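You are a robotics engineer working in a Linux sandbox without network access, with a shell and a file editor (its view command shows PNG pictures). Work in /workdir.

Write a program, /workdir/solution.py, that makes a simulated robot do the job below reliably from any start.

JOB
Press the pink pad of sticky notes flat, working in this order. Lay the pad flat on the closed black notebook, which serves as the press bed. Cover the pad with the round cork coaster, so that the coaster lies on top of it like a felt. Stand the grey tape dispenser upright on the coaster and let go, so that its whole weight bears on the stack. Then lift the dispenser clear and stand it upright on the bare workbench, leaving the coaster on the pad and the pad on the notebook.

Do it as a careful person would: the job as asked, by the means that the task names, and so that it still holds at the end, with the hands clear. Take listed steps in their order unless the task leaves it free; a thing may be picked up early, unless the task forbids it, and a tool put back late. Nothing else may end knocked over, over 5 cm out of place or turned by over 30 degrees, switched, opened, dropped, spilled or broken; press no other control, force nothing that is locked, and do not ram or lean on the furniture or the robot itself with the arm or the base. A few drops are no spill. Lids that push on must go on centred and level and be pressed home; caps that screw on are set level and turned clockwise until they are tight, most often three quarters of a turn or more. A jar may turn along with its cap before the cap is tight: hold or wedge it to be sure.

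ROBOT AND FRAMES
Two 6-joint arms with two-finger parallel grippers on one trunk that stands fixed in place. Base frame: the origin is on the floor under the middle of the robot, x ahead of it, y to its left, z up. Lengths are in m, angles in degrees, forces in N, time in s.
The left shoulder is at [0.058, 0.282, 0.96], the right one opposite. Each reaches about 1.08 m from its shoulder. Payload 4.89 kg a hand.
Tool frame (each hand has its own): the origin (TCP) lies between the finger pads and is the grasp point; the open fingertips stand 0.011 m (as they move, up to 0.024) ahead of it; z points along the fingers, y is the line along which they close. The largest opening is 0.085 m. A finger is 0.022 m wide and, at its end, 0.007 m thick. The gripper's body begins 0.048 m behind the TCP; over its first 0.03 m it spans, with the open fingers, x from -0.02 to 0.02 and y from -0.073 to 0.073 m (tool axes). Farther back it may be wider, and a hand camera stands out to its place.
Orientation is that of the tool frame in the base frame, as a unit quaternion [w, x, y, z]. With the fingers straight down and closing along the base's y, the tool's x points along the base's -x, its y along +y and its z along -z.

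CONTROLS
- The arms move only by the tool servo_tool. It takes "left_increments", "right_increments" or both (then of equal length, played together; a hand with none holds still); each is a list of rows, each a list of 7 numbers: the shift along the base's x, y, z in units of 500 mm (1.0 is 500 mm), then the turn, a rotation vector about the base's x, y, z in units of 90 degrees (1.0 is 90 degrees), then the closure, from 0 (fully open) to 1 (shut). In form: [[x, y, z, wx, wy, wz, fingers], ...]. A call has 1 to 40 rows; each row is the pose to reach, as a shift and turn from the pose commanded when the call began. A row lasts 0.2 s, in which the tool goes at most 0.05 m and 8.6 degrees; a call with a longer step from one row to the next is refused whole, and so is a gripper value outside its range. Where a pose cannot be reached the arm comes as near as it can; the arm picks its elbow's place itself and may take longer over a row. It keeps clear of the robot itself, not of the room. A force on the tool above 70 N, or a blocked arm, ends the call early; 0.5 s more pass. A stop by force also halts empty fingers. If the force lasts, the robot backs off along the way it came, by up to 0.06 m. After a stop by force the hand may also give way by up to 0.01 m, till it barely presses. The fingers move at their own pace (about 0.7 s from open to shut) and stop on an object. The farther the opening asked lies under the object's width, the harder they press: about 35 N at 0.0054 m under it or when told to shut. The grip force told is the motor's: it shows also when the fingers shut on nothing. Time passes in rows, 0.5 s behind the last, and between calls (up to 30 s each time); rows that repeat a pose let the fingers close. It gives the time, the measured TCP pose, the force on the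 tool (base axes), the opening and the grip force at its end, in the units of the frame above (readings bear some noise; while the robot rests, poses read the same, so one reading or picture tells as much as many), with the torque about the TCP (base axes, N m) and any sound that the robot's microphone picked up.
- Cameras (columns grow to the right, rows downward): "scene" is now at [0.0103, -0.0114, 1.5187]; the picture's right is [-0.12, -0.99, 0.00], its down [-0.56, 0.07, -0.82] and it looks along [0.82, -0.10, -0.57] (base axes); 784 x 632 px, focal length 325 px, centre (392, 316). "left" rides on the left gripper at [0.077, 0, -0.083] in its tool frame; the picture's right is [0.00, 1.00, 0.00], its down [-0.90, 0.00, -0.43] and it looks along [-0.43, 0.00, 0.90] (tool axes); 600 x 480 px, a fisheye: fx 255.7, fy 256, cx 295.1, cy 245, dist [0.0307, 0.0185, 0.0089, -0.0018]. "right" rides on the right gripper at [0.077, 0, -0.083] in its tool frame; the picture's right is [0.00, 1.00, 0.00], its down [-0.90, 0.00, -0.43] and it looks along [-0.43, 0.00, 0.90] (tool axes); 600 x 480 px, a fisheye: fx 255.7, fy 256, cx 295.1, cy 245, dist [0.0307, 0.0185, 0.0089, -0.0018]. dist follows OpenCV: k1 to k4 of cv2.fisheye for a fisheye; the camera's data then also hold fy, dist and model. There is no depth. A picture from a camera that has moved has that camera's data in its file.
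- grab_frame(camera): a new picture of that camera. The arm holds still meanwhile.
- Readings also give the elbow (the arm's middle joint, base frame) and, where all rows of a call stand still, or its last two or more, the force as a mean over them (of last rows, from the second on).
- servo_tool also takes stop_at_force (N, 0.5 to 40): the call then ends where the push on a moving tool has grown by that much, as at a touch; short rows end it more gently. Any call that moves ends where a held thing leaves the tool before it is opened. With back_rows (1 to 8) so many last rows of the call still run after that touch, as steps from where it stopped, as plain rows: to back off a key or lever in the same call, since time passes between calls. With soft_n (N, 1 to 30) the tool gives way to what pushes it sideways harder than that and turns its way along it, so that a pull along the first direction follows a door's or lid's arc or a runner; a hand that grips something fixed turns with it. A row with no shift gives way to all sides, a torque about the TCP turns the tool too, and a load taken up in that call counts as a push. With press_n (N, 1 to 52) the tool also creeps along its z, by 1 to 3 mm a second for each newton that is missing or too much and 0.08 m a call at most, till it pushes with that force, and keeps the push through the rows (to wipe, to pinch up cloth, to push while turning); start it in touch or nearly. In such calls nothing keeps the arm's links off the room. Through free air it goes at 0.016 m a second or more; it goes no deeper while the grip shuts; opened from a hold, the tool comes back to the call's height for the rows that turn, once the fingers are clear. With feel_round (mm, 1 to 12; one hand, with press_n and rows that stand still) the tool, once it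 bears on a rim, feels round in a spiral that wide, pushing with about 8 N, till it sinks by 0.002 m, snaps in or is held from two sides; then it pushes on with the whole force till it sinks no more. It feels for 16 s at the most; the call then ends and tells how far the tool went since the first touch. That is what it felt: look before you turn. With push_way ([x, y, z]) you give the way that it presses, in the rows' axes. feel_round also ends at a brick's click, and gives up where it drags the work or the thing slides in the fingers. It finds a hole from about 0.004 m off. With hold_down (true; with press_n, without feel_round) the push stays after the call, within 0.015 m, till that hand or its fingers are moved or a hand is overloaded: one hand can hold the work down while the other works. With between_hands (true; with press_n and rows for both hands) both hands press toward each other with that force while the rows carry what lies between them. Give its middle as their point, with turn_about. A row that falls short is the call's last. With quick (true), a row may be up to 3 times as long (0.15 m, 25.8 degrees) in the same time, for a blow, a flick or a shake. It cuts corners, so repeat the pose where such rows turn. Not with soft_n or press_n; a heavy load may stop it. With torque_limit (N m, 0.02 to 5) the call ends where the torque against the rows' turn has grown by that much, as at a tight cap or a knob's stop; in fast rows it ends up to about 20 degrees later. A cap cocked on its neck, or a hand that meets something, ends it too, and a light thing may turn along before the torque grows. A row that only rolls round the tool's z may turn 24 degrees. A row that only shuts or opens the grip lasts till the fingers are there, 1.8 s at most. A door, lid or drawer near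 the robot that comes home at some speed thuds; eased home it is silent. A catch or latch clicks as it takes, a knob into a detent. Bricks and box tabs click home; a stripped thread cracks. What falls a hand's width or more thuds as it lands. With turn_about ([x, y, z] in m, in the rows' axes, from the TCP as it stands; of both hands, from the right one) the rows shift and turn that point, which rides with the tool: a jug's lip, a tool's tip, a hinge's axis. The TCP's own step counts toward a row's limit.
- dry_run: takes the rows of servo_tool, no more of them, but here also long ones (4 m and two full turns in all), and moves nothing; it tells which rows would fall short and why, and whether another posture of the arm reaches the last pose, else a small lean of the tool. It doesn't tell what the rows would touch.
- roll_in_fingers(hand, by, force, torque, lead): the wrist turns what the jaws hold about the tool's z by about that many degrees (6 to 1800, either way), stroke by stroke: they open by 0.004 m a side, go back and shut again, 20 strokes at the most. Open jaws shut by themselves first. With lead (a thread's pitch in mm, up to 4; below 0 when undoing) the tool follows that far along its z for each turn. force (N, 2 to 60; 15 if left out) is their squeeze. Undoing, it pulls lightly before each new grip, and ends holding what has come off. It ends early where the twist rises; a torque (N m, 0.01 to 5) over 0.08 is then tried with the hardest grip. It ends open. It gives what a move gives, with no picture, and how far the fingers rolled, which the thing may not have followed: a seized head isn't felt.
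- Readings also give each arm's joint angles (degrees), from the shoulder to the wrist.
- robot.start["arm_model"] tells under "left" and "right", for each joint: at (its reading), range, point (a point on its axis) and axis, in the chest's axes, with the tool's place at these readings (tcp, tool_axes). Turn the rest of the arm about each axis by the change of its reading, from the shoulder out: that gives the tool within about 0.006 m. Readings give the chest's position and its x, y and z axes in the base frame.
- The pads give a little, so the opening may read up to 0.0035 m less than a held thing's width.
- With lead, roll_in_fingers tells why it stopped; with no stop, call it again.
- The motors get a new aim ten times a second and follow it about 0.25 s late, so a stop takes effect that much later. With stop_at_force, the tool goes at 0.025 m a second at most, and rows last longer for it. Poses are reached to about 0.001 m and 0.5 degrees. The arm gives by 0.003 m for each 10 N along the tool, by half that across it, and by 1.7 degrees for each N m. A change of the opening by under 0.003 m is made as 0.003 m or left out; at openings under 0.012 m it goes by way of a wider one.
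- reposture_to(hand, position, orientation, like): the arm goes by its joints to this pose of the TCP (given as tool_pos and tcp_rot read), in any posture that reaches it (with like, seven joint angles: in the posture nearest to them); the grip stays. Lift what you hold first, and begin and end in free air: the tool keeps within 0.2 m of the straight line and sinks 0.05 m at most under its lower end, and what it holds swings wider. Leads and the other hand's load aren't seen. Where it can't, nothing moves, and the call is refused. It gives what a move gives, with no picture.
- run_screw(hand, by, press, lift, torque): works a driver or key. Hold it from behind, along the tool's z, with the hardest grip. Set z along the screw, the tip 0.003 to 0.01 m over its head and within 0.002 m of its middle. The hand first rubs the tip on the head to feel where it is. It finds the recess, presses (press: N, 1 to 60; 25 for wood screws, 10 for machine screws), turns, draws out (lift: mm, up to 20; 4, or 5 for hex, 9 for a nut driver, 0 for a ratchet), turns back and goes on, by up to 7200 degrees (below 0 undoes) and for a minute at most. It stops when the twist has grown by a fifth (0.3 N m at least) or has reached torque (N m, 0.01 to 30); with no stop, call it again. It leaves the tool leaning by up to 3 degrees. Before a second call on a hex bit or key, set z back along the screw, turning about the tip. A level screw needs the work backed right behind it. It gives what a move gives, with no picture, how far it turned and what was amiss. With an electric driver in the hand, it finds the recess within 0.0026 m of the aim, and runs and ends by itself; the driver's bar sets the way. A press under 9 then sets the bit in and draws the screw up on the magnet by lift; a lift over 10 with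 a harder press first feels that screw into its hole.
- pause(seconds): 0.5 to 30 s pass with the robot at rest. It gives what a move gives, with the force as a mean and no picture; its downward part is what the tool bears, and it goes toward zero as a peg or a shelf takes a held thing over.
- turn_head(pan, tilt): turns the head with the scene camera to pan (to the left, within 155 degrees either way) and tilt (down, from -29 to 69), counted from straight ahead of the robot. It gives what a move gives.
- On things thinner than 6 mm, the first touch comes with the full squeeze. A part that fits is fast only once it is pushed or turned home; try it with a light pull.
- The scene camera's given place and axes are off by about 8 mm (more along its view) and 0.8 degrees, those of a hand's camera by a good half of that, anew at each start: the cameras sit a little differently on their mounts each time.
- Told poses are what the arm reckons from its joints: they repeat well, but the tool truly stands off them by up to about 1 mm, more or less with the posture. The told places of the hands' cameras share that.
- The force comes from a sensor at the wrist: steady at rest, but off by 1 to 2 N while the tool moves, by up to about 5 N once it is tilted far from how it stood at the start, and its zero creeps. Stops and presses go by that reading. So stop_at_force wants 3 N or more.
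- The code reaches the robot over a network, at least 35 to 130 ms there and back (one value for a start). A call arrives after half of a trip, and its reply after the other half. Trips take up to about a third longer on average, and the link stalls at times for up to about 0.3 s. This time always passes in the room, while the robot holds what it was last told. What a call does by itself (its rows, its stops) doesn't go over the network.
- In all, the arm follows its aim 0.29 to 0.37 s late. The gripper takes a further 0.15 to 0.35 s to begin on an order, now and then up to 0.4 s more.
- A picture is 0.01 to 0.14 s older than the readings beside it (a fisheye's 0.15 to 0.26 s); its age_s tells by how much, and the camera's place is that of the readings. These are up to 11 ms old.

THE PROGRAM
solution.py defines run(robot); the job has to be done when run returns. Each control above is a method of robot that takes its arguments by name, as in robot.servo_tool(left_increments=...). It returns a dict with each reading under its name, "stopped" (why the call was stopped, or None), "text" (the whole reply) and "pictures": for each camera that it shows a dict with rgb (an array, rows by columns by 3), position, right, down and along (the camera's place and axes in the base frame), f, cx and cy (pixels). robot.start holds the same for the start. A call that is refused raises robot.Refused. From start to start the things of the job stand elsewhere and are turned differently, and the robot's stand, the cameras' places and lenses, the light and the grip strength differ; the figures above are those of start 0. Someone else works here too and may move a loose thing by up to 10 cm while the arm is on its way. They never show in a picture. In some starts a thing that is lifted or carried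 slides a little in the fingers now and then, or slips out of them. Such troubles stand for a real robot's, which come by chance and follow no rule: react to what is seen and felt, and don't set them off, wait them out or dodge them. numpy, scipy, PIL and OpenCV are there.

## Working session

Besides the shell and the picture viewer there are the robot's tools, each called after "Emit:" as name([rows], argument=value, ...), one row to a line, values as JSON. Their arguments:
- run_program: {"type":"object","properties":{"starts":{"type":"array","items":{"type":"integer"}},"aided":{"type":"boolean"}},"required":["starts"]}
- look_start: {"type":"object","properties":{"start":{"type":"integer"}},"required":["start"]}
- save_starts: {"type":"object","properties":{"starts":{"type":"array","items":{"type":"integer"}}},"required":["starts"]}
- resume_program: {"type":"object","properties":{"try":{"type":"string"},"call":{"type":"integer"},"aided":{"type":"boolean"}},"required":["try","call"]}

Start 0 reads:
clock: 0.0
left_tool_pos: [0.5823, 0.2799, 1.0482]
left_tcp_rot: [0.0, 0.0, 1.0, 0.0]
left_ft_force: [0.0, 0.0, 0.0]
left_torque: [0.0, 0.0, 0.0]
left_width: 0.0853
left_grasp_force: 0.1
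left_joint angles: [0.6, 5.8, 0.0, 97.9, 103.6, 90.0, 0.6]
left_elbow: [0.103, 0.4119, 1.3831]
right_tool_pos: [0.5343, -0.1705, 1.0593]
right_tcp_rot: [0.001, 0.001, 1.0, 0.001]
right_ft_force: [0.0, 0.0, 0.0]
right_torque: [0.0, 0.0, 0.0]
right_width: 0.0853
right_grasp_force: 0.0
right_joint angles: [13.2, 4.7, 0.0, 97.4, 102.3, 89.9, 13.3]
right_elbow: [0.0919, -0.405, 1.3841]
chest position: [-0.0001, -0.0, 0.96]
chest axes: [[1.0, -0.0004, 0.0], [0.0004, 1.0, 0.0], [0.0, 0.0, 1.0]]
head pan, tilt: [-6.7, 34.5]
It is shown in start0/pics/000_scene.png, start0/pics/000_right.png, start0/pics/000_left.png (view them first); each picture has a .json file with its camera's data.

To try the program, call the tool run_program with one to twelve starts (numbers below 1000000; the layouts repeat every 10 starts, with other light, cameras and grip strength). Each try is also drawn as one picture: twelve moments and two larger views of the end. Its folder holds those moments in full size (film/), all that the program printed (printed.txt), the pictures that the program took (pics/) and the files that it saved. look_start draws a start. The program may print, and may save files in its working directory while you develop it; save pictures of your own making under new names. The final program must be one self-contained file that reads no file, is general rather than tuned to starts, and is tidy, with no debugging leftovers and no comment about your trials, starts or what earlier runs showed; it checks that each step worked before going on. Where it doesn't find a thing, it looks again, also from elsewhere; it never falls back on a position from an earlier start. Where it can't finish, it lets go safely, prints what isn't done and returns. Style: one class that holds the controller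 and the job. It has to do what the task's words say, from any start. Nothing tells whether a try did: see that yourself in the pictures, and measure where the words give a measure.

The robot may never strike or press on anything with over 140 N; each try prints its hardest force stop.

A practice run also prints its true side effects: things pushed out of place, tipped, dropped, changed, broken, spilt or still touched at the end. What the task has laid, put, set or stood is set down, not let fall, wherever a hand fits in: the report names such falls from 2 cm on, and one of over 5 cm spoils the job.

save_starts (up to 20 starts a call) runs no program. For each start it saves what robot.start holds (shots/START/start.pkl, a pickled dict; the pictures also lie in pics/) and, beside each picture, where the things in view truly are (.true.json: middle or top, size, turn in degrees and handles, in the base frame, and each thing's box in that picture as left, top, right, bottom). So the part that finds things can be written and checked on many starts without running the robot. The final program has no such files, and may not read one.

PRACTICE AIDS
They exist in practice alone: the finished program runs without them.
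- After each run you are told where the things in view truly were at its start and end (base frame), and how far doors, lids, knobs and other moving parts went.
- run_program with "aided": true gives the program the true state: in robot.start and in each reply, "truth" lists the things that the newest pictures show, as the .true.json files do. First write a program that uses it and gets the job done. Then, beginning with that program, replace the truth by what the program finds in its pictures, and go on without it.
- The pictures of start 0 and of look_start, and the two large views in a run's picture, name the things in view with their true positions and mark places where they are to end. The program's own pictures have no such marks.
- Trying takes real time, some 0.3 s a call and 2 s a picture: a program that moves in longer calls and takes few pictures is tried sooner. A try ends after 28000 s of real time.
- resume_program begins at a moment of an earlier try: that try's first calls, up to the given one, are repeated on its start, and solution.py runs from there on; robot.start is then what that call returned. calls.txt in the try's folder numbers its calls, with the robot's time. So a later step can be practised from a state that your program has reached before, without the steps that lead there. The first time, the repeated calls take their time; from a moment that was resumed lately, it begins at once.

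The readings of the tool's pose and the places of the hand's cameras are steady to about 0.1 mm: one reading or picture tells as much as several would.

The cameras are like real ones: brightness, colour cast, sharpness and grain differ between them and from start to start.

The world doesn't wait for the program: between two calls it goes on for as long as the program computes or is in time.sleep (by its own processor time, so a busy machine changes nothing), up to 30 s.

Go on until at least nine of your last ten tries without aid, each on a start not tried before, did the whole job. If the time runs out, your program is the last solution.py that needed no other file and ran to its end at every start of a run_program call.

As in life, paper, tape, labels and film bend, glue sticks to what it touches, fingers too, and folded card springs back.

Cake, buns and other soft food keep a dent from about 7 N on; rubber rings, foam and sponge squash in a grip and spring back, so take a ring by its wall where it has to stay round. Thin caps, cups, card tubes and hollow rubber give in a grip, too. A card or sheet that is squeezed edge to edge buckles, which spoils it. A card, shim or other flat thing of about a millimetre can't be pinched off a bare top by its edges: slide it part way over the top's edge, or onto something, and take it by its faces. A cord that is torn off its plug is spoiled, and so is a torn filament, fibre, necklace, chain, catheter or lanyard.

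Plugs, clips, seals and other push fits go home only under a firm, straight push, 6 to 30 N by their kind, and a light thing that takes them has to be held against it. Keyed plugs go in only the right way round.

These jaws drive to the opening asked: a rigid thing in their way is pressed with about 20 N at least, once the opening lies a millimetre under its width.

```bash
cd /workdir; ls -laR . | head -50; for f in start0/pics/*.json; do echo $f; cat $f; echo; done
```

```text
.:
total 16
drwxr-xr-x  4 agent agent 4096 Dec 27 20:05 .
drwxr-xr-x 22 root  root  4096 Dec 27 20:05 ..
drwxr-xr-x  2 agent agent 4096 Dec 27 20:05 pics
drwxr-xr-x  3 agent agent 4096 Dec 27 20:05 start0

./pics:
total 8
drwxr-xr-x 2 agent agent 4096 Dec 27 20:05 .
drwxr-xr-x 4 agent agent 4096 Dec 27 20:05 ..

./start0:
total 12
drwxr-xr-x 3 agent agent 4096 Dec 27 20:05 .
drwxr-xr-x 4 agent agent 4096 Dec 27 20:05 ..
drwxr-xr-x 2 agent agent 4096 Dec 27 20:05 pics

./start0/pics:
total 1464
drwxr-xr-x 2 agent agent   4096 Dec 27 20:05 .
drwxr-xr-x 3 agent agent   4096 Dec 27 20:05 ..
-rw-r--r-- 1 agent agent    272 Jan  1  1970 000_left.json
-rw-r--r-- 1 agent agent 416569 Jan  1  1970 000_left.png
-rw-r--r-- 1 agent agent    273 Jan  1  1970 000_right.json
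-rw-r--r-- 1 agent agent 402891 Jan  1  1970 000_right.png
-rw-r--r-- 1 agent agent    199 Jan  1  1970 000_scene.json
-rw-r--r-- 1 agent agent 653424 Jan  1  1970 000_scene.png
start0/pics/000_left.json
{"position": [0.5059, 0.2793, 1.1312], "right": [0.0011, 1.0, -0.001], "down": [0.9016, -0.0005, 0.4325], "along": [0.4325, -0.0014, -0.9016], "f": 255.7, "cx": 295.1, "cy": 245.0, "fy": 256.0, "dist": [0.0307, 0.0185, 0.0089, -0.0018], "model": "fisheye", "age_s": 0.224}
start0/pics/000_right.json
{"position": [0.4572, -0.1706, 1.1419], "right": [0.0025, 1.0, 0.0011], "down": [0.9006, -0.0028, 0.4347], "along": [0.4347, -0.0001, -0.9006], "f": 255.7, "cx": 295.1, "cy": 245.0, "fy": 256.0, "dist": [0.0307, 0.0185, 0.0089, -0.0018], "model": "fisheye", "age_s": 0.235}
start0/pics/000_scene.json
{"position": [0.0103, -0.0114, 1.5187], "right": [-0.1176, -0.9931, 0.0], "down": [-0.5622, 0.0666, -0.8243], "along": [0.8186, -0.097, -0.5661], "f": 324.7, "cx": 392.0, "cy": 316.0, "age_s": 0.044}
```

View /workdir/start0/pics/000_scene.png

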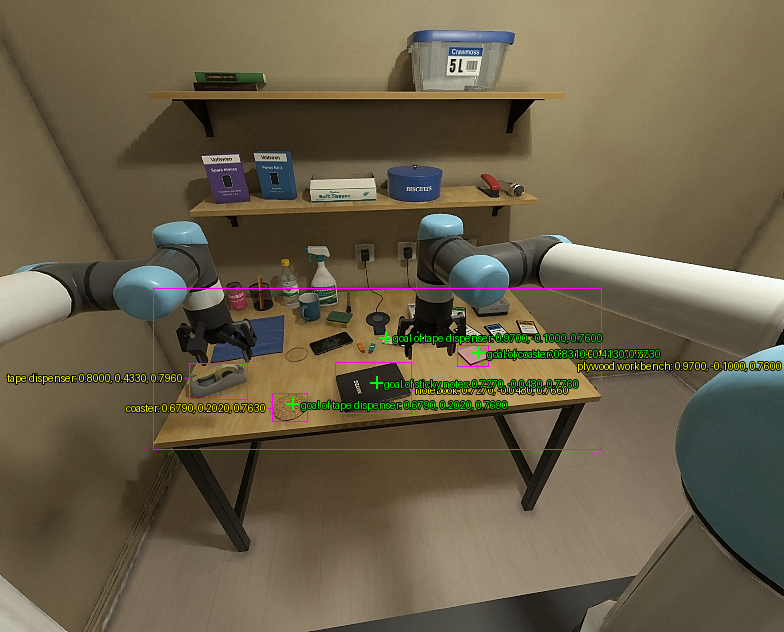

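View /workdir/start0/pics/000_right.png

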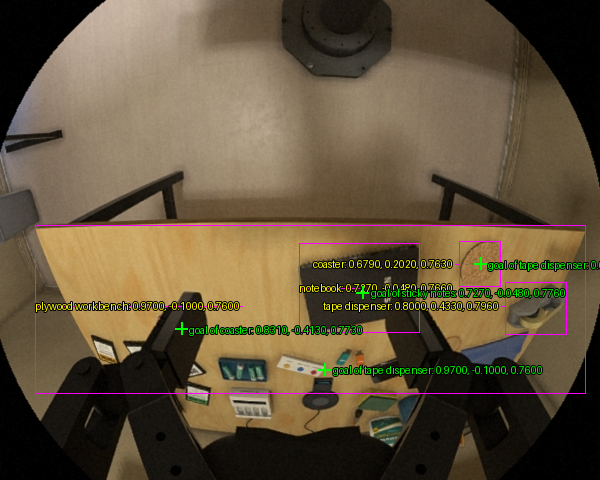

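View /workdir/start0/pics/000_left.png

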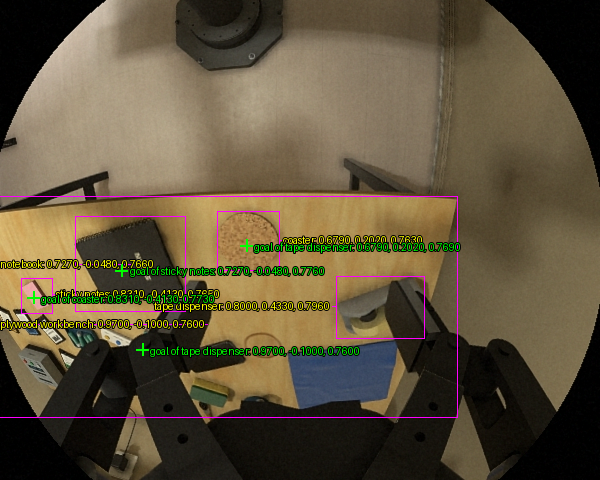

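Emit:
save_starts(starts=[0,1,2,3,4,5,6,7,8,9,10,11,12,13,14,15,16,17,18,19])

```text
shots/0: start.pkl, pics/000_scene.true.json, pics/000_right.true.json, pics/000_left.true.json
shots/1: start.pkl, pics/000_scene.true.json, pics/000_right.true.json, pics/000_left.true.json
shots/2: start.pkl, pics/000_scene.true.json, pics/000_right.true.json, pics/000_left.true.json
shots/3: start.pkl, pics/000_scene.true.json, pics/000_right.true.json, pics/000_left.true.json
shots/4: start.pkl, pics/000_scene.true.json, pics/000_right.true.json, pics/000_left.true.json
shots/5: start.pkl, pics/000_scene.true.json, pics/000_right.true.json, pics/000_left.true.json
shots/6: start.pkl, pics/000_scene.true.json, pics/000_right.true.json, pics/000_left.true.json
shots/7: start.pkl, pics/000_scene.true.json, pics/000_right.true.json, pics/000_left.true.json
shots/8: start.pkl, pics/000_scene.true.json, pics/000_right.true.json, pics/000_left.true.json
shots/9: start.pkl, pics/000_scene.true.json, pics/000_right.true.json, pics/000_left.true.json
shots/10: start.pkl, pics/000_scene.true.json, pics/000_right.true.json, pics/000_left.true.json
shots/11: start.pkl, pics/000_scene.true.json, pics/000_right.true.json, pics/000_left.true.json
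shots/12: start.pkl, pics/000_scene.true.json, pics/000_right.true.json, pics/000_left.true.json
shots/13: start.pkl, pics/000_scene.true.json, pics/000_right.true.json, pics/000_left.true.json
shots/14: start.pkl, pics/000_scene.true.json, pics/000_right.true.json, pics/000_left.true.json
shots/15: start.pkl, pics/000_scene.true.json, pics/000_right.true.json, pics/000_left.true.json
shots/16: start.pkl, pics/000_scene.true.json, pics/000_right.true.json, pics/000_left.true.json
shots/17: start.pkl, pics/000_scene.true.json, pics/000_right.true.json, pics/000_left.true.json
shots/18: start.pkl, pics/000_scene.true.json, pics/000_right.true.json, pics/000_left.true.json
shots/19: start.pkl, pics/000_scene.true.json, pics/000_right.true.json, pics/000_left.true.json
```

```bash
cd /workdir; ls -R shots | head -30; nproc; free -g; python3 -c "import cv2, scipy, numpy, sys; print(cv2.__version__, scipy.__version__, numpy.__version__, sys.version)"; pip list 2>/dev/null
```

```text
shots:
0
1
10
11
12
13
14
15
16
17
18
19
2
3
4
5
6
7
8
9

shots/0:
pics
start.pkl

shots/0/pics:
000_left.json
000_left.png
000_left.true.json
2
               total        used        free      shared  buff/cache   available
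Mem:               3           0           3           0           0           3
Swap:              0           0           0
4.12.0 1.16.1 2.3.5 3.13.15 (main, Aug  5 2026, 12:25:43) [GCC 15.3.0]
```

```bash
cd /workdir; cat shots/0/pics/000_scene.true.json; echo; python3 -c "
import pickle,json
d=pickle.load(open('shots/0/start.pkl','rb'))
for k,v in d.items():
    if k=='pictures':
        for c,p in v.items(): print(c,{a:(b if a!='rgb' else b.shape) for a,b in p.items()})
    else: print(k,':',v)
"
```

```text
{"time_s": 0.0, "things": [{"name": "sticky notes", "centre": [0.831, -0.413, 0.765], "size": [0.076, 0.076, 0.01], "yaw": 109.0, "tilt": 0, "foot_top_z": [0.76, 0.77], "box": [457, 345, 488, 366]}, {"name": "notebook", "centre": [0.727, -0.048, 0.766], "size": [0.155, 0.21, 0.013], "yaw": 11.0, "tilt": 0, "foot_top_z": [0.76, 0.773], "box": [335, 362, 411, 413]}, {"name": "coaster", "centre": [0.679, 0.202, 0.763], "size": [0.1, 0.1, 0.006], "yaw": 73.0, "tilt": 0, "foot_top_z": [0.76, 0.766], "box": [272, 393, 307, 421]}, {"name": "tape dispenser", "centre": [0.8, 0.433, 0.796], "size": [0.15, 0.058, 0.072], "yaw": -67.0, "tilt": 0, "foot_top_z": [0.76, 0.832], "box": [189, 363, 247, 399]}, {"name": "plywood workbench", "top": [0.97, -0.1, 0.76], "size": [0.7, 1.26], "yaw": 180.0, "box": [153, 288, 601, 449]}]}
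stopped : None
text : clock: 0.0
left_tool_pos: [0.5823, 0.2799, 1.0482]
left_tcp_rot: [0.0, 0.0, 1.0, 0.0]
left_ft_force: [0.0, 0.0, 0.0]
left_torque: [0.0, 0.0, 0.0]
left_width: 0.0853
left_grasp_force: 0.1
left_joint angles: [0.6, 5.8, 0.0, 97.9, 103.6, 90.0, 0.6]
left_elbow: [0.103, 0.4119, 1.3831]
right_tool_pos: [0.5343, -0.1705, 1.0593]
right_tcp_rot: [0.001, 0.001, 1.0, 0.001]
right_ft_force: [0.0, 0.0, 0.0]
right_torque: [0.0, 0.0, 0.0]
right_width: 0.0853
right_grasp_force: 0.0
right_joint angles: [13.2, 4.7, 0.0, 97.4, 102.3, 89.9, 13.3]
right_elbow: [0.0919, -0.405, 1.3841]
chest position: [-0.0001, -0.0, 0.96]
chest axes: [[1.0, -0.0004, 0.0], [0.0004, 1.0, 0.0], [0.0, 0.0, 1.0]]
head pan, tilt: [-6.7, 34.5]
clock : 0.0
left_tool_pos : [0.5823, 0.2799, 1.0482]
left_tcp_rot : [0.0, 0.0, 1.0, 0.0]
left_ft_force : [0.0, 0.0, 0.0]
left_torque : [0.0, 0.0, 0.0]
left_width : 0.0853
left_grasp_force : 0.1
left_joint angles : [0.6, 5.8, 0.0, 97.9, 103.6, 90.0, 0.6]
left_elbow : [0.103, 0.4119, 1.3831]
right_tool_pos : [0.5343, -0.1705, 1.0593]
right_tcp_rot : [0.001, 0.001, 1.0, 0.001]
right_ft_force : [0.0, 0.0, 0.0]
right_torque : [0.0, 0.0, 0.0]
right_width : 0.0853
right_grasp_force : 0.0
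right_joint angles : [13.2, 4.7, 0.0, 97.4, 102.3, 89.9, 13.3]
right_elbow : [0.0919, -0.405, 1.3841]
chest position : [-0.0001, -0.0, 0.96]
chest axes : [[1.0, -0.0004, 0.0], [0.0004, 1.0, 0.0], [0.0, 0.0, 1.0]]
head pan, tilt : [-6.7, 34.5]
scene {'position': array([ 0.0103, -0.0114,  1.5187]), 'right': array([-0.1176, -0.9931,  0.    ]), 'down': array([-0.5622,  0.0666, -0.8243]), 'along': array([ 0.8186, -0.097 , -0.5661]), 'f': 324.7, 'cx': 392.0, 'cy': 316.0, 'age_s': 0.044, 'rgb': (632, 784, 3)}
right {'position': array([ 0.4572, -0.1706,  1.1419]), 'right': array([0.0025, 1.    , 0.0011]), 'down': array([ 0.9006, -0.0028,  0.4347]), 'along': array([ 4.347e-01, -1.000e-04, -9.006e-01]), 'f': 255.7, 'cx': 295.1, 'cy': 245.0, 'fy': 256.0, 'dist': array([ 0.0307,  0.0185,  0.0089, -0.0018]), 'model': 'fisheye', 'age_s': 0.235, 'rgb': (480, 600, 3)}
left {'position': array([0.5059, 0.2793, 1.1312]), 'right': array([ 0.0011,  1.    , -0.001 ]), 'down': array([ 9.016e-01, -5.000e-04,  4.325e-01]), 'along': array([ 0.4325, -0.0014, -0.9016]), 'f': 255.7, 'cx': 295.1, 'cy': 245.0, 'fy': 256.0, 'dist': array([ 0.0307,  0.0185,  0.0089, -0.0018]), 'model': 'fisheye', 'age_s': 0.224, 'rgb': (480, 600, 3)}
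arm_model : {'left': {'at': [0.64, 5.79, 0.0, 97.86, 103.64, 90.0, 0.64], 'range': [[-170.0, 170.0], [-95.0, 112.0], [0.0, 0.0], [2.0, 164.0], [-66.0, 273.0], [-170.0, 170.0], [-175.0, 175.0]], 'point': [[0.06, 0.42, 0.0], [0.0585, 0.282, 0.0], [0.0585, 0.282, 0.0], [0.1028, 0.4125, 0.4228], [0.4837, 0.4082, 0.3303], [0.4823, 0.2813, 0.3303], [0.5823, 0.2801, 0.2302]], 'axis': [[0.0, 0.0, -1.0], [0.0112, 0.9999, 0.0], [0.0, 0.0, 0.0], [0.0112, 0.9999, 0.0], [-0.0112, -0.9999, 0.0], [0.9999, -0.0112, -0.0004], [0.0004, 0.0, 1.0]], 'slides': [False, False, False, False, False, False, False], 'tcp': [0.5822, 0.2801, 0.0882], 'tool_axes': [[-1.0, 0.0, 0.0004], [0.0, 1.0, 0.0], [-0.0004, 0.0, -1.0]]}, 'right': {'at': [13.25, 4.73, 0.0, 97.43, 102.29, 89.91, 13.33], 'range': [[-170.0, 170.0], [-95.0, 112.0], [0.0, 0.0], [2.0, 164.0], [-66.0, 273.0], [-170.0, 170.0], [-175.0, 175.0]], 'point': [[0.06, -0.42, 0.0], [0.0284, -0.2857, 0.0], [0.0284, -0.2857, 0.0], [0.0925, -0.4052, 0.4236], [0.4655, -0.3174, 0.341], [0.4364, -0.1937, 0.341], [0.5339, -0.1706, 0.2413]], 'axis': [[0.0, 0.0, 1.0], [-0.2291, 0.9734, 0.0], [0.0, 0.0, 0.0], [-0.2291, 0.9734, 0.0], [0.2291, -0.9734, 0.0], [-0.9734, -0.2291, -0.0024], [0.002, 0.0021, -1.0]], 'slides': [False, False, False, False, False, False, False], 'tcp': [0.5342, -0.1703, 0.0992], 'tool_axes': [[-1.0, 0.0014, -0.002], [0.0014, 1.0, 0.0021], [0.002, 0.0021, -1.0]]}}
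```

```bash
cd /workdir; python3 -c "
import json
for s in range(20):
    t=json.load(open(f'shots/{s}/pics/000_scene.true.json'))
    print(s)
    for x in (t if isinstance(t,list) else t.get('things',t)): print('   ',x)
" | cut -c1-260 | head -130
```

```text
0
    {'name': 'sticky notes', 'centre': [0.831, -0.413, 0.765], 'size': [0.076, 0.076, 0.01], 'yaw': 109.0, 'tilt': 0, 'foot_top_z': [0.76, 0.77], 'box': [457, 345, 488, 366]}
    {'name': 'notebook', 'centre': [0.727, -0.048, 0.766], 'size': [0.155, 0.21, 0.013], 'yaw': 11.0, 'tilt': 0, 'foot_top_z': [0.76, 0.773], 'box': [335, 362, 411, 413]}
    {'name': 'coaster', 'centre': [0.679, 0.202, 0.763], 'size': [0.1, 0.1, 0.006], 'yaw': 73.0, 'tilt': 0, 'foot_top_z': [0.76, 0.766], 'box': [272, 393, 307, 421]}
    {'name': 'tape dispenser', 'centre': [0.8, 0.433, 0.796], 'size': [0.15, 0.058, 0.072], 'yaw': -67.0, 'tilt': 0, 'foot_top_z': [0.76, 0.832], 'box': [189, 363, 247, 399]}
    {'name': 'plywood workbench', 'top': [0.97, -0.1, 0.76], 'size': [0.7, 1.26], 'yaw': 180.0, 'box': [153, 288, 601, 449]}
1
    {'name': 'sticky notes', 'centre': [0.681, -0.277, 0.765], 'size': [0.076, 0.076, 0.01], 'yaw': -175.0, 'tilt': 0, 'foot_top_z': [0.76, 0.77], 'box': [465, 308, 504, 337]}
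    {'name': 'notebook', 'centre': [0.743, 0.062, 0.766], 'size': [0.155, 0.21, 0.013], 'yaw': -105.0, 'tilt': 0, 'foot_top_z': [0.76, 0.773], 'box': [308, 283, 385, 349]}
    {'name': 'coaster', 'centre': [0.706, 0.255, 0.763], 'size': [0.1, 0.1, 0.006], 'yaw': 88.0, 'tilt': 0, 'foot_top_z': [0.76, 0.766], 'box': [250, 315, 292, 346]}
    {'name': 'tape dispenser', 'centre': [0.71, 0.463, 0.796], 'size': [0.15, 0.058, 0.072], 'yaw': -39.0, 'tilt': 0, 'foot_top_z': [0.76, 0.832], 'box': [144, 305, 218, 359]}
    {'name': 'plywood workbench', 'top': [0.97, -0.05, 0.76], 'size': [0.7, 1.26], 'yaw': 180.0, 'box': [113, 192, 663, 382]}
2
    {'name': 'sticky notes', 'centre': [0.713, -0.42, 0.765], 'size': [0.076, 0.076, 0.01], 'yaw': -108.0, 'tilt': 0, 'foot_top_z': [0.76, 0.77], 'box': [523, 378, 552, 405]}
    {'name': 'notebook', 'centre': [0.739, -0.108, 0.766], 'size': [0.155, 0.21, 0.013], 'yaw': 95.0, 'tilt': 0, 'foot_top_z': [0.76, 0.773], 'box': [401, 359, 464, 416]}
    {'name': 'coaster', 'centre': [0.747, 0.094, 0.763], 'size': [0.1, 0.1, 0.006], 'yaw': -57.0, 'tilt': 0, 'foot_top_z': [0.76, 0.766], 'box': [347, 372, 380, 397]}
    {'name': 'tape dispenser', 'centre': [0.748, 0.329, 0.796], 'size': [0.15, 0.058, 0.072], 'yaw': -87.0, 'tilt': 0, 'foot_top_z': [0.76, 0.832], 'box': [255, 365, 312, 393]}
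    {'name': 'plywood workbench', 'top': [0.97, -0.15, 0.76], 'size': [0.7, 1.26], 'yaw': 180.0, 'box': [209, 285, 693, 431]}
3
    {'name': 'sticky notes', 'centre': [0.753, -0.415, 0.765], 'size': [0.076, 0.076, 0.01], 'yaw': 21.0, 'tilt': 0, 'foot_top_z': [0.76, 0.77], 'box': [474, 305, 506, 327]}
    {'name': 'notebook', 'centre': [0.735, -0.201, 0.766], 'size': [0.155, 0.21, 0.013], 'yaw': -108.0, 'tilt': 0, 'foot_top_z': [0.76, 0.773], 'box': [401, 300, 454, 352]}
    {'name': 'coaster', 'centre': [0.801, 0.299, 0.763], 'size': [0.1, 0.1, 0.006], 'yaw': -36.0, 'tilt': 0, 'foot_top_z': [0.76, 0.766], 'box': [262, 312, 293, 334]}
    {'name': 'tape dispenser', 'centre': [0.66, 0.327, 0.796], 'size': [0.15, 0.058, 0.072], 'yaw': -70.0, 'tilt': 0, 'foot_top_z': [0.76, 0.832], 'box': [229, 335, 288, 372]}
    {'name': 'plywood workbench', 'top': [0.97, -0.1, 0.76], 'size': [0.7, 1.26], 'yaw': 180.0, 'box': [178, 230, 607, 385]}
    {'name': 'remote dim key', 'centre': [0.932, -0.188, 0.771], 'handles': [[0.932, -0.188, 0.773]], 'moves': 'slides', 'axis': [0.0, 0.0, -1.0], 'now': -0.0, 'shut_open': [0.0, 0.002]}
    {'name': 'rechargeable battery', 'centre': [0.957, -0.297, 0.771], 'size': [0.05, 0.014, 0.014], 'yaw': -12.0, 'tilt': 9, 'foot_top_z': [0.763, 0.779], 'box': [441, 275, 444, 286]}
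    {'name': 'rechargeable battery', 'centre': [0.956, -0.251, 0.771], 'size': [0.05, 0.014, 0.014], 'yaw': -176.0, 'tilt': 9, 'foot_top_z': [0.763, 0.779], 'box': [427, 276, 434, 286]}
    {'name': 'rechargeable battery', 'centre': [0.963, -0.268, 0.771], 'size': [0.05, 0.014, 0.014], 'yaw': -177.0, 'tilt': 9, 'foot_top_z': [0.763, 0.779], 'box': [431, 275, 438, 286]}
    {'name': 'battery tray', 'centre': [0.96, -0.29, 0.767], 'size': [0.075, 0.11, 0.014], 'yaw': 180.0, 'tilt': 0, 'foot_top_z': [0.76, 0.774], 'box': [425, 274, 457, 289]}
    {'name': 'rechargeable battery', 'centre': [0.964, -0.326, 0.771], 'size': [0.05, 0.014, 0.014], 'yaw': -167.0, 'tilt': 9, 'foot_top_z': [0.763, 0.779]}
    {'name': 'remote colour key', 'centre': [0.945, -0.157, 0.771], 'handles': [[0.945, -0.157, 0.773]], 'moves': 'slides', 'axis': [0.0, 0.0, -1.0], 'now': -0.0, 'shut_open': [0.0, 0.002]}
    {'name': 'light strip remote', 'centre': [0.94, -0.155, 0.765], 'size': [0.079, 0.114, 0.011], 'yaw': 180.0, 'tilt': 0, 'foot_top_z': [0.76, 0.771], 'box': [392, 281, 421, 293]}
    {'name': 'remote power key', 'centre': [0.957, -0.127, 0.771], 'handles': [[0.957, -0.127, 0.773]], 'moves': 'slides', 'axis': [0.0, 0.0, -1.0], 'now': -0.0, 'shut_open': [0.0, 0.002]}
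    {'name': 'spare drive', 'centre': [0.959, -0.443, 0.763], 'size': [0.007, 0.07, 0.1], 'yaw': 22.0, 'tilt': 90, 'foot_top_z': [0.76, 0.767], 'box': [466, 278, 495, 290]}
    {'name': 'teal memory stick', 'centre': [0.914, -0.06, 0.764], 'size': [0.018, 0.008, 0.054], 'yaw': -108.0, 'tilt': 90, 'foot_top_z': [0.76, 0.768], 'box': [378, 288, 386, 299]}
4
    {'name': 'sticky notes', 'centre': [0.767, -0.213, 0.765], 'size': [0.076, 0.076, 0.01], 'yaw': -76.0, 'tilt': 0, 'foot_top_z': [0.76, 0.77], 'box': [529, 326, 567, 350]}
    {'name': 'notebook', 'centre': [0.758, -0.002, 0.766], 'size': [0.155, 0.21, 0.013], 'yaw': 101.0, 'tilt': 0, 'foot_top_z': [0.76, 0.773], 'box': [435, 299, 501, 359]}
    {'name': 'coaster', 'centre': [0.765, 0.216, 0.763], 'size': [0.1, 0.1, 0.006], 'yaw': -80.0, 'tilt': 0, 'foot_top_z': [0.76, 0.766], 'box': [369, 301, 405, 327]}
    {'name': 'tape dispenser', 'centre': [0.786, 0.467, 0.796], 'size': [0.15, 0.058, 0.072], 'yaw': 78.0, 'tilt': 0, 'foot_top_z': [0.76, 0.832], 'box': [278, 272, 332, 309]}
    {'name': 'plywood workbench', 'top': [1.02, -0.1, 0.76], 'size': [0.7, 1.26], 'yaw': 180.0, 'box': [259, 201, 751, 415]}
    {'name': 'remote dim key', 'centre': [0.982, -0.188, 0.771], 'handles': [[0.982, -0.188, 0.773]], 'moves': 'slides', 'axis': [0.0, 0.0, -1.0], 'now': -0.0, 'shut_open': [0.0, 0.002]}
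    {'name': 'teal memory stick', 'centre': [0.964, -0.06, 0.764], 'size': [0.018, 0.008, 0.054], 'yaw': -108.0, 'tilt': 90, 'foot_top_z': [0.76, 0.768], 'box': [486, 278, 497, 290]}
    {'name': 'light strip remote', 'centre': [0.99, -0.155, 0.765], 'size': [0.079, 0.114, 0.011], 'yaw': 180.0, 'tilt': 0, 'foot_top_z': [0.76, 0.771], 'box': [505, 273, 543, 293]}
    {'name': 'remote colour key', 'centre': [0.995, -0.157, 0.771], 'handles': [[0.995, -0.157, 0.773]], 'moves': 'slides', 'axis': [0.0, 0.0, -1.0], 'now': -0.0, 'shut_open': [0.0, 0.002]}
    {'name': 'remote power key', 'centre': [1.007, -0.127, 0.771], 'handles': [[1.007, -0.127, 0.773]], 'moves': 'slides', 'axis': [0.0, 0.0, -1.0], 'now': -0.0, 'shut_open': [0.0, 0.002]}
    {'name': 'orange memory stick', 'centre': [0.972, -0.023, 0.764], 'size': [0.018, 0.008, 0.054], 'yaw': -76.0, 'tilt': 90, 'foot_top_z': [0.76, 0.768], 'box': [475, 274, 483, 287]}
    {'name': 'rechargeable battery', 'centre': [1.006, -0.252, 0.771], 'size': [0.05, 0.014, 0.014], 'yaw': -176.0, 'tilt': 9, 'foot_top_z': [0.763, 0.779]}
    {'name': 'rechargeable battery', 'centre': [1.013, -0.269, 0.771], 'size': [0.05, 0.014, 0.014], 'yaw': -177.0, 'tilt': 9, 'foot_top_z': [0.763, 0.779]}
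    {'name': 'rechargeable battery', 'centre': [1.007, -0.297, 0.771], 'size': [0.05, 0.014, 0.014], 'yaw': -12.0, 'tilt': 9, 'foot_top_z': [0.763, 0.779]}
    {'name': 'battery tray', 'centre': [1.01, -0.29, 0.767], 'size': [0.075, 0.11, 0.014], 'yaw': 180.0, 'tilt': 0, 'foot_top_z': [0.76, 0.774], 'box': [550, 276, 591, 296]}
    {'name': 'rechargeable battery', 'centre': [1.014, -0.326, 0.771], 'size': [0.05, 0.014, 0.014], 'yaw': -167.0, 'tilt': 9, 'foot_top_z': [0.763, 0.779]}
5
    {'name': 'sticky notes', 'centre': [0.803, -0.496, 0.765], 'size': [0.076, 0.076, 0.01], 'yaw': -100.0, 'tilt': 0, 'foot_top_z': [0.76, 0.77], 'box': [478, 316, 503, 332]}
    {'name': 'notebook', 'centre': [0.743, -0.146, 0.766], 'size': [0.155, 0.21, 0.013], 'yaw': 50.0, 'tilt': 0, 'foot_top_z': [0.76, 0.773], 'box': [365, 318, 433, 373]}
    {'name': 'coaster', 'centre': [0.81, 0.151, 0.763], 'size': [0.1, 0.1, 0.006], 'yaw': -12.0, 'tilt': 0, 'foot_top_z': [0.76, 0.766], 'box': [300, 328, 329, 349]}
    {'name': 'tape dispenser', 'centre': [0.704, 0.419, 0.796], 'size': [0.15, 0.058, 0.072], 'yaw': -2.0, 'tilt': 0, 'foot_top_z': [0.76, 0.832], 'box': [203, 344, 242, 388]}
    {'name': 'plywood workbench', 'top': [0.97, -0.15, 0.76], 'size': [0.7, 1.26], 'yaw': 180.0, 'box': [188, 255, 599, 404]}
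    {'name': 'microfibre cloth', 'centre': [1.043, 0.345, 0.763], 'corners': [[0.936, 0.21, 0.764], [1.179, 0.238, 0.764], [1.149, 0.48, 0.763], [0.911, 0.451, 0.763]], 'top_z': 0.769, 'own_corners': [[1.149, 0.48, 0.763], [0.911, 0.451, 0.763], [0.936, 0.21, 
6
    {'name': 'sticky notes', 'centre': [0.766, -0.462, 0.765], 'size': [0.076, 0.076, 0.01], 'yaw': -121.0, 'tilt': 0, 'foot_top_z': [0.76, 0.77], 'box': [547, 357, 583, 387]}
    {'name': 'notebook', 'centre': [0.743, 0.004, 0.766], 'size': [0.155, 0.21, 0.013], 'yaw': 96.0, 'tilt': 0, 'foot_top_z': [0.76, 0.773], 'box': [359, 349, 426, 415]}
    {'name': 'coaster', 'centre': [0.777, 0.157, 0.763], 'size': [0.1, 0.1, 0.006], 'yaw': 88.0, 'tilt': 0, 'foot_top_z': [0.76, 0.766], 'box': [314, 358, 352, 386]}
    {'name': 'tape dispenser', 'centre': [0.719, 0.332, 0.796], 'size': [0.15, 0.058, 0.072], 'yaw': 99.0, 'tilt': 0, 'foot_top_z': [0.76, 0.832], 'box': [229, 363, 293, 400]}
    {'name': 'plywood workbench', 'top': [1.02, -0.1, 0.76], 'size': [0.7, 1.26], 'yaw': 180.0, 'box': [166, 259, 698, 417]}
7
    {'name': 'sticky notes', 'centre': [0.677, -0.329, 0.765], 'size': [0.076, 0.076, 0.01], 'yaw': -88.0, 'tilt': 0, 'foot_top_z': [0.76, 0.77], 'box': [473, 402, 509, 427]}
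    {'name': 'notebook', 'centre': [0.739, -0.073, 0.766], 'size': [0.155, 0.21, 0.013], 'yaw': 82.0, 'tilt': 0, 'foot_top_z': [0.76, 0.773], 'box': [365, 374, 424, 434]}
    {'name': 'coaster', 'centre': [0.698, 0.109, 0.763], 'size': [0.1, 0.1, 0.006], 'yaw': -129.0, 'tilt': 0, 'foot_top_z': [0.76, 0.766], 'box': [314, 402, 350, 431]}
    {'name': 'tape dispenser', 'centre': [0.827, 0.157, 0.796], 'size': [0.15, 0.058, 0.072], 'yaw': 96.0, 'tilt': 0, 'foot_top_z': [0.76, 0.832], 'box': [293, 363, 345, 394]}
    {'name': 'plywood workbench', 'top': [0.97, -0.1, 0.76], 'size': [0.7, 1.26], 'yaw': -180.0, 'box': [149, 294, 653, 463]}
    {'name': 'rechargeable battery', 'centre': [0.958, -0.297, 0.771], 'size': [0.05, 0.014, 0.014], 'yaw': -12.0, 'tilt': 9, 'foot_top_z': [0.763, 0.779], 'box': [455, 344, 459, 356]}
    {'name': 'rechargeable battery', 'centre': [0.964, -0.326, 0.771], 'size': [0.05, 0.014, 0.014], 'yaw': -167.0, 'tilt': 9, 'foot_top_z': [0.763, 0.779], 'box': [460, 343, 470, 354]}
    {'name': 'spare drive', 'centre': [0.96, -0.442, 0.763], 'size': [0.007, 0.07, 0.1], 'yaw': 22.0, 'tilt': 90, 'foot_top_z': [0.76, 0.767], 'box': [480, 339, 516, 361]}
    {'name': 'battery tray', 'centre': [0.96, -0.29, 0.767], 'size': [0.075, 0.11, 0.014], 'yaw': -180.0, 'tilt': 0, 'foot_top_z': [0.76, 0.774], 'box': [437, 342, 473, 359]}
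    {'name': 'rechargeable battery', 'centre': [0.956, -0.251, 0.771], 'size': [0.05, 0.014, 0.014], 'yaw': -176.0, 'tilt': 9, 'foot_top_z': [0.763, 0.779], 'box': [440, 345, 448, 356]}
    {'name': 'rechargeable battery', 'centre': [0.963, -0.268, 0.771], 'size': [0.05, 0.014, 0.014], 'yaw': -177.0, 'tilt': 9, 'foot_top_z': [0.763, 0.779], 'box': [445, 344, 452, 355]}
    {'name': 'remote dim key', 'centre': [0.932, -0.187, 0.771], 'handles': [[0.932, -0.187, 0.773]], 'moves': 'slides', 'axis': [0.0, 0.0, -1.0], 'now': -0.0, 'shut_open': [0.0, 0.002]}
    {'name': 'microfibre cloth', 'centre': [1.043, 0.395, 0.763], 'corners': [[0.936, 0.261, 0.764], [1.179, 0.288, 0.764], [1.149, 0.53, 0.763], [0.911, 0.501, 0.763]], 'top_z': 0.769, 'own_corners': [[1.149, 0.53, 0.763], [0.911, 0.501, 0.763], [0.936, 0.261
    {'name': 'games drive', 'centre': [0.949, -0.557, 0.763], 'size': [0.007, 0.07, 0.1], 'yaw': 4.0, 'tilt': 90, 'foot_top_z': [0.76, 0.767], 'box': [515, 340, 549, 361]}
    {'name': 'mobile phone', 'centre': [0.965, 0.087, 0.764], 'size': [0.073, 0.152, 0.009], 'yaw': -156.0, 'tilt': 0, 'foot_top_z': [0.76, 0.769], 'box': [321, 342, 369, 366]}
    {'name': 'remote colour key', 'centre': [0.945, -0.157, 0.771], 'handles': [[0.945, -0.157, 0.773]], 'moves': 'slides', 'axis': [0.0, 0.0, -1.0], 'now': -0.0, 'shut_open': [0.0, 0.002]}
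8
    {'name': 'sticky notes', 'centre': [0.837, -0.193, 0.765], 'size': [0.076, 0.076, 0.01], 'yaw': 61.0, 'tilt': 0, 'foot_top_z': [0.76, 0.77], 'box': [422, 230, 455, 255]}
    {'name': 'notebook', 'centre': [0.758, 0.034, 0.766], 'size': [0.155, 0.21, 0.013], 'yaw': -84.0, 'tilt': 0, 'foot_top_z': [0.76, 0.773], 'box': [334, 236, 396, 295]}
    {'name': 'coaster', 'centre': [0.753, 0.209, 0.763], 'size': [0.1, 0.1, 0.006], 'yaw': 157.0, 'tilt': 0, 'foot_top_z': [0.76, 0.766], 'box': [284, 256, 320, 282]}
    {'name': 'tape dispenser', 'centre': [0.731, 0.458, 0.796], 'size': [0.15, 0.058, 0.072], 'yaw': 61.0, 'tilt': 0, 'foot_top_z': [0.76, 0.832], 'box': [181, 254, 239, 293]}
    {'name': 'plywood workbench', 'top': [0.97, -0.05, 0.76], 'size': [0.7, 1.26], 'yaw': 180.0, 'box': [144, 151, 637, 324]}
9
    {'name': 'sticky notes', 'centre': [0.827, -0.256, 0.765], 'size': [0.076, 0.076, 0.01], 'yaw': -165.0, 'tilt': 0, 'foot_top_z': [0.76, 0.77], 'box': [477, 238, 506, 257]}
    {'name': 'notebook', 'centre': [0.76, -0.09, 0.766], 'size': [0.155, 0.21, 0.013], 'yaw': 180.0, 'tilt': 0, 'foot_top_z': [0.76, 0.773], 'box': [412, 239, 477, 277]}
    {'name': 'coaster', 'centre': [0.817, 0.094, 0.763], 'size': [0.1, 0.1, 0.006], 'yaw': 98.0, 'tilt': 0, 'foot_top_z': [0.76, 0.766], 'box': [379, 232, 407, 252]}
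    {'name': 'tape dispenser', 'centre': [0.745, 0.272, 0.796], 'size': [0.15, 0.058, 0.072], 'yaw': -64.0, 'tilt': 0, 'foot_top_z': [0.76, 0.832], 'box': [314, 232, 362, 262]}
    {'name': 'plywood workbench', 'top': [0.97, -0.15, 0.76], 'size': [0.7, 1.26], 'yaw': 180.0, 'box': [262, 160, 679, 319]}
    {'name': 'remote dim key', 'centre': [0.932, -0.238, 0.771], 'handles': [[0.932, -0.238, 0.773]], 'moves': 'slides', 'axis': [0.0, 0.0, -1.0], 'now': -0.0, 'shut_open': [0.0, 0.002]}
    {'name': 'rechargeable battery', 'centre': [0.956, -0.301, 0.771], 'size': [0.05, 0.014, 0.014], 'yaw': -176.0, 'tilt': 9, 'foot_top_z': [0.763, 0.779], 'box': [498, 218, 504, 229]}
    {'name': 'rechargeable battery', 'centre': [0.957, -0.347, 0.771], 'size': [0.05, 0.014, 0.014], 'yaw': -12.0, 'tilt': 9, 'foot_top_z': [0.763, 0.779], 'box': [511, 219, 516, 230]}
    {'name': 'rechargeable battery', 'centre': [0.963, -0.318, 0.771], 'size': [0.05, 0.014, 0.014], 'yaw': -177.0, 'tilt': 9, 'foot_top_z': [0.763, 0.779], 'box': [503, 218, 509, 229]}
    {'name': 'remote colour key', 'centre': [0.945, -0.207, 0.771], 'handles': [[0.945, -0.207, 0.773]], 'moves': 'slides', 'axis': [0.0, 0.0, -1.0], 'now': -0.0, 'shut_open': [0.0, 0.002]}
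    {'name': 'light strip remote', 'centre': [0.94, -0.205, 0.765], 'size': [0.079, 0.114, 0.011], 'yaw': 180.0, 'tilt': 0, 'foot_top_z': [0.76, 0.771], 'box': [460, 218, 490, 234]}
    {'name': 'battery tray', 'centre': [0.96, -0.34, 0.767], 'size': [0.075, 0.11, 0.014], 'yaw': 180.0, 'tilt': 0, 'foot_top_z': [0.76, 0.774], 'box': [495, 216, 528, 234]}
    {'name': 'rechargeable battery', 'centre': [0.964, -0.376, 0.771], 'size': [0.05, 0.014, 0.014], 'yaw': -167.0, 'tilt': 9, 'foot_top_z': [0.763, 0.779], 'box': [517, 219, 525, 230]}
    {'name': 'teal memory stick', 'centre': [0.914, -0.11, 0.764], 'size': [0.018, 0.008, 0.054], 'yaw': -108.0, 'tilt': 90, 'foot_top_z': [0.76, 0.768], 'box': [446, 223, 454, 234]}
10
    {'name': 'sticky notes', 'centre': [0.831, -0.413, 0.765], 'size': [0.076, 0.076, 0.01], 'yaw': 109.0, 'tilt': 0, 'foot_top_z': [0.76, 0.77], 'box': [481, 304, 511, 323]}
    {'name': 'notebook', 'centre': [0.727, -0.048, 0.766], 'size': [0.155, 0.21, 0.013], 'yaw': 11.0, 'tilt': 0, 'foot_top_z': [0.76, 0.773], 'box': [361, 316, 433, 360]}
    {'name': 'coaster', 'centre': [0.679, 0.202, 0.763], 'size': [0.1, 0.1, 0.006], 'yaw': 73.0, 'tilt': 0, 'foot_top_z': [0.76, 0.766], 'box': [302, 339, 334, 363]}
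    {'name': 'tape dispenser', 'centre': [0.8, 0.433, 0.796], 'size': [0.15, 0.058, 0.072], 'yaw': -67.0, 'tilt': 0, 'foot_top_z': [0.76, 0.832], 'box': [227, 307, 279, 338]}
    {'name': 'plywood workbench', 'top': [0.97, -0.1, 0.76], 'size': [0.7, 1.26], 'yaw': 180.0, 'box': [198, 244, 624, 379]}
    {'name': 'light strip remote', 'centre': [0.94, -0.155, 0.765], 'size': [0.079, 0.114, 0.011], 'yaw': 180.0, 'tilt': 0, 'foot_top_z': [0.76, 0.771], 'box': [407, 290, 433, 303]}
    {'name': 'teal memory stick', 'centre': [0.914, -0.06, 0.764], 'size': [0.018, 0.008, 0.054], 'yaw': -108.0, 'tilt': 90, 'foot_top_z': [0.76, 0.768], 'box': [393, 296, 401, 306]}
    {'name': 'rechargeable battery', 'centre': [0.956, -0.251, 0.771], 'size': [0.05, 0.014, 0.014], 'yaw': -176.0, 'tilt': 9, 'foot_top_z': [0.763, 0.779]}
    {'name': 'orange memory stick', 'centre': [0.922, -0.023, 0.764], 'size': [0.018, 0.008, 0.054], 'yaw': -76.0, 'tilt': 90, 'foot_top_z': [0.76, 0.768], 'box': [383, 295, 390, 306]}
    {'name': 'rechargeable battery', 'centre': [0.963, -0.268, 0.771], 'size': [0.05, 0.014, 0.014], 'yaw': -177.0, 'tilt': 9, 'foot_top_z': [0.763, 0.779]}
    {'name': 'rechargeable battery', 'centre': [0.957, -0.297, 0.771], 'size': [0.05, 0.014, 0.014], 'yaw': -12.0, 'tilt': 9, 'foot_top_z': [0.763, 0.779]}
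    {'name': 'battery tray', 'centre': [0.96, -0.29, 0.767], 'size': [0.075, 0.11, 0.014], 'yaw': 180.0, 'tilt': 0, 'foot_top_z': [0.76, 0.774], 'box': [440, 285, 461, 299]}
11
    {'name': 'sticky notes', 'centre': [0.681, -0.277, 0.765], 'size': [0.076, 0.076, 0.01], 'yaw': -175.0, 'tilt': 0, 'foot_top_z': [0.76, 0.77], 'box': [470, 356, 502, 378]}
    {'name': 'notebook', 'centre': [0.743, 0.062, 0.766], 'size': [0.155, 0.21, 0.013], 'yaw': -105.0, 'tilt': 0, 'foot_top_z': [0.76, 0.773], 'box': [345, 328, 408, 382]}
    {'name': 'coaster', 'centre': [0.706, 0.255, 0.763], 'size': [0.1, 0.1, 0.006], 'yaw': 88.0, 'tilt': 0, 'foot_top_z': [0.76, 0.766], 'box': [301, 350, 333, 374]}
    {'name': 'tape dispenser', 'centre': [0.71, 0.463, 0.796], 'size': [0.15, 0.058, 0.072], 'yaw': -39.0, 'tilt': 0, 'foot_top_z': [0.76, 0.832], 'box': [223, 341, 277, 379]}
    {'name': 'plywood workbench', 'top': [0.97, -0.05, 0.76], 'size': [0.7, 1.26], 'yaw': 180.0, 'box': [194, 262, 637, 394]}
    {'name': 'teal memory stick', 'centre': [0.914, -0.01, 0.764], 'size': [0.018, 0.008, 0.054], 'yaw': -108.0, 'tilt': 90, 'foot_top_z': [0.76, 0.768], 'box': [395, 314, 403, 325]}
12
    {'name': 'sticky notes', 'centre': [0.713, -0.42, 0.765], 'size': [0.076, 0.076, 0.01], 'yaw': -108.0, 'tilt': 0, 'foot_top_z': [0.76, 0.77], 'box': [544, 348, 573, 375]}
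    {'name': 'notebook', 'centre': [0.739, -0.108, 0.766], 'size': [0.155, 0.21, 0.013], 'yaw': 95.0, 'tilt': 0, 'foot_top_z': [0.76, 0.773], 'box': [429, 320, 485, 372]}
    {'name': 'coaster', 'centre': [0.747, 0.094, 0.763], 'size': [0.1, 0.1, 0.006], 'yaw': -57.0, 'tilt': 0, 'foot_top_z': [0.76, 0.766], 'box': [377, 326, 408, 349]}
    {'name': 'tape dispenser', 'centre': [0.748, 0.329, 0.796], 'size': [0.15, 0.058, 0.072], 'yaw': -87.0, 'tilt': 0, 'foot_top_z': [0.76, 0.832], 'box': [296, 312, 346, 338]}
    {'name': 'plywood workbench', 'top': [0.97, -0.15, 0.76], 'size': [0.7, 1.26], 'yaw': 180.0, 'box': [255, 244, 715, 413]}
13
```

```bash
cd /workdir; mkdir -p dev; cat > dev/m.py <<'E'
import cv2, numpy as np, json, pickle
ims=[]
for s in range(20):
    d=pickle.load(open(f'shots/{s}/start.pkl','rb'))
    t=json.load(open(f'shots/{s}/pics/000_scene.true.json'))['things']
    b=[x for x in t if x['name']=='plywood workbench'][0]['box']
    im=d['pictures']['scene']['rgb'][:,:,::-1]
    c=im[max(0,b[1]-30):b[3]+10,max(0,b[0]-10):b[2]+10]
    c=cv2.resize(c,(900,340),interpolation=cv2.INTER_CUBIC)
    cv2.putText(c,str(s),(5,25),0,1,(0,255,255),2)
    ims.append(c)
    print(s,d['left_tool_pos'],d['right_tool_pos'],d['head pan, tilt'],d['chest position'],d['pictures']['scene']['f'],d['pictures']['scene']['position'],d['left_tcp_rot'],d['right_tcp_rot'])
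for k in range(2):
    cv2.imwrite(f'dev/m{k}.png',np.vstack([np.hstack(ims[k*10+2*i:k*10+2*i+2]) for i in range(5)]))
E
python3 dev/m.py
```

```text
0 [0.5823, 0.2799, 1.0482] [0.5343, -0.1705, 1.0593] [-6.7, 34.5] [-0.0001, -0.0, 0.96] 324.7 [ 0.0103 -0.0114  1.5187] [0.0, 0.0, 1.0, 0.0] [0.001, 0.001, 1.0, 0.001]
1 [0.5774, 0.3001, 1.043] [0.5457, -0.1286, 1.016] [-3.6, 46.4] [0.0, 0.0, 0.9599] 406.6 [ 1.2000e-03 -5.5000e-03  1.4996e+00] [0.0, 0.001, 1.0, 0.0] [0.0, 0.001, 1.0, 0.0]
2 [0.6349, 0.3158, 0.9906] [0.5216, -0.2042, 0.9983] [-0.5, 35.3] [0.0001, -0.0001, 0.9601] 341.1 [ 1.0400e-02 -9.0000e-04  1.5172e+00] [0.0, 0.001, 1.0, 0.0] [0.0, -0.001, 1.0, -0.001]
3 [0.6646, 0.3009, 0.9514] [0.6564, -0.2847, 0.9618] [-6.1, 43.5] [0.0, 0.0001, 0.96] 321.6 [ 0.0036 -0.0095  1.5039] [0.001, 0.001, 1.0, 0.001] [0.0, 0.001, 1.0, 0.0]
4 [0.559, 0.3424, 1.0544] [0.6932, -0.1585, 0.9607] [13.1, 42.8] [-0.0, -0.0, 0.9601] 390.0 [0.0024 0.0205 1.5052] [0.0, 0.0, 1.0, 0.0] [0.0, 0.001, 1.0, 0.0]
5 [0.6853, 0.3095, 1.0059] [0.5475, -0.2326, 1.0063] [-6.9, 39.7] [0.0001, 0.0002, 0.9601] 300.9 [ 0.0066 -0.0112  1.5101] [0.0, 0.0, 1.0, 0.0] [0.0, 0.001, 1.0, 0.0]
6 [0.6075, 0.2744, 0.9542] [0.5344, -0.1691, 1.0267] [-0.2, 36.9] [-0.0, -0.0001, 0.9601] 399.7 [ 9.3000e-03 -4.0000e-04  1.5147e+00] [0.0, 0.0, 1.0, 0.0] [-0.001, 0.001, 1.0, 0.0]
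7 [0.72, 0.338, 0.9536] [0.6867, -0.3709, 0.9913] [-4.2, 32.5] [-0.0, -0.0001, 0.9603] 349.2 [ 0.0119 -0.0072  1.5221] [-0.001, -0.001, 1.0, 0.0] [0.0, 0.0, 1.0, 0.0]
8 [0.6567, 0.3733, 1.0158] [0.4257, -0.5647, 1.1341] [-3.4, 51.0] [0.0002, 0.0, 0.96] 366.0 [-0.0035 -0.0049  1.4927] [0.0, 0.001, 1.0, 0.0] [0.0, 0.0, 1.0, 0.0]
9 [0.6187, 0.2744, 1.005] [0.6301, -0.3211, 1.025] [6.3, 55.2] [0.0001, 0.0001, 0.9602] 294.9 [-0.0086  0.0086  1.4867] [0.0, 0.001, 1.0, 0.0] [0.0, 0.0, 1.0, 0.001]
10 [0.6271, 0.3653, 1.0572] [0.5973, -0.1884, 0.9986] [-2.4, 42.4] [0.0002, 0.0001, 0.96] 313.0 [ 0.0049 -0.0039  1.5056] [0.0, -0.001, 1.0, 0.0] [0.001, 0.0, 1.0, 0.001]
11 [0.4992, 0.3531, 0.9645] [0.5508, -0.104, 0.9985] [0.6, 39.3] [-0.0002, -0.0001, 0.9598] 318.3 [7.5000e-03 9.0000e-04 1.5106e+00] [0.001, 0.002, 1.0, 0.0] [0.0, 0.0, 1.0, 0.0]
12 [0.5386, 0.1562, 1.0253] [0.5601, -0.2056, 1.0408] [7.0, 41.3] [-0.0001, -0.0001, 0.9601] 321.6 [0.0053 0.0112 1.5076] [0.001, 0.0, 1.0, 0.0] [0.0, 0.001, 1.0, 0.0]
13 [0.6748, 0.3679, 0.9958] [0.725, -0.3043, 0.9895] [-4.3, 38.1] [-0.0, -0.0001, 0.96] 398.3 [ 0.0082 -0.0071  1.5127] [0.0, 0.0, 1.0, 0.0] [0.0, 0.001, 1.0, 0.0]
14 [0.5773, 0.3193, 1.0047] [0.6056, -0.2308, 1.0552] [6.7, 48.0] [0.0, -0.0001, 0.9599] 403.5 [-8.0000e-04  1.0100e-02  1.4971e+00] [0.0, 0.0, 1.0, 0.0] [0.0, 0.0, 1.0, 0.0]
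15 [0.6452, 0.2291, 0.9953] [0.5862, -0.2745, 0.9943] [1.6, 40.3] [0.0001, 0.0, 0.96] 365.0 [0.0068 0.0025 1.509 ] [0.0, 0.0, 1.0, 0.0] [0.0, 0.0, 1.0, 0.0]
16 [0.6086, 0.2175, 0.9697] [0.6727, -0.2414, 0.9978] [5.6, 46.6] [-0.0, 0.0001, 0.9601] 351.4 [8.0000e-04 8.6000e-03 1.4992e+00] [0.0, 0.001, 1.0, 0.0] [0.001, 0.001, 1.0, -0.001]
17 [0.5335, 0.173, 0.9856] [0.5302, -0.1836, 0.9724] [-5.0, 44.3] [-0.0, -0.0004, 0.9598] 358.6 [ 0.0031 -0.0078  1.5027] [0.0, 0.002, 1.0, -0.001] [0.0, 0.0, 1.0, 0.0]
18 [0.6234, 0.4392, 0.9859] [0.5449, -0.1307, 1.0388] [-4.7, 50.2] [0.0, -0.0, 0.9601] 337.5 [-0.0028 -0.0068  1.4938] [0.0, 0.0, 1.0, 0.0] [0.0, 0.001, 1.0, 0.001]
19 [0.6791, 0.3371, 1.0223] [0.6506, -0.2896, 0.9705] [11.4, 38.9] [-0.0001, 0.0, 0.9602] 297.2 [0.0061 0.0186 1.5113] [0.0, 0.0, 1.0, 0.0] [0.0, 0.0, 1.0, 0.0]
```

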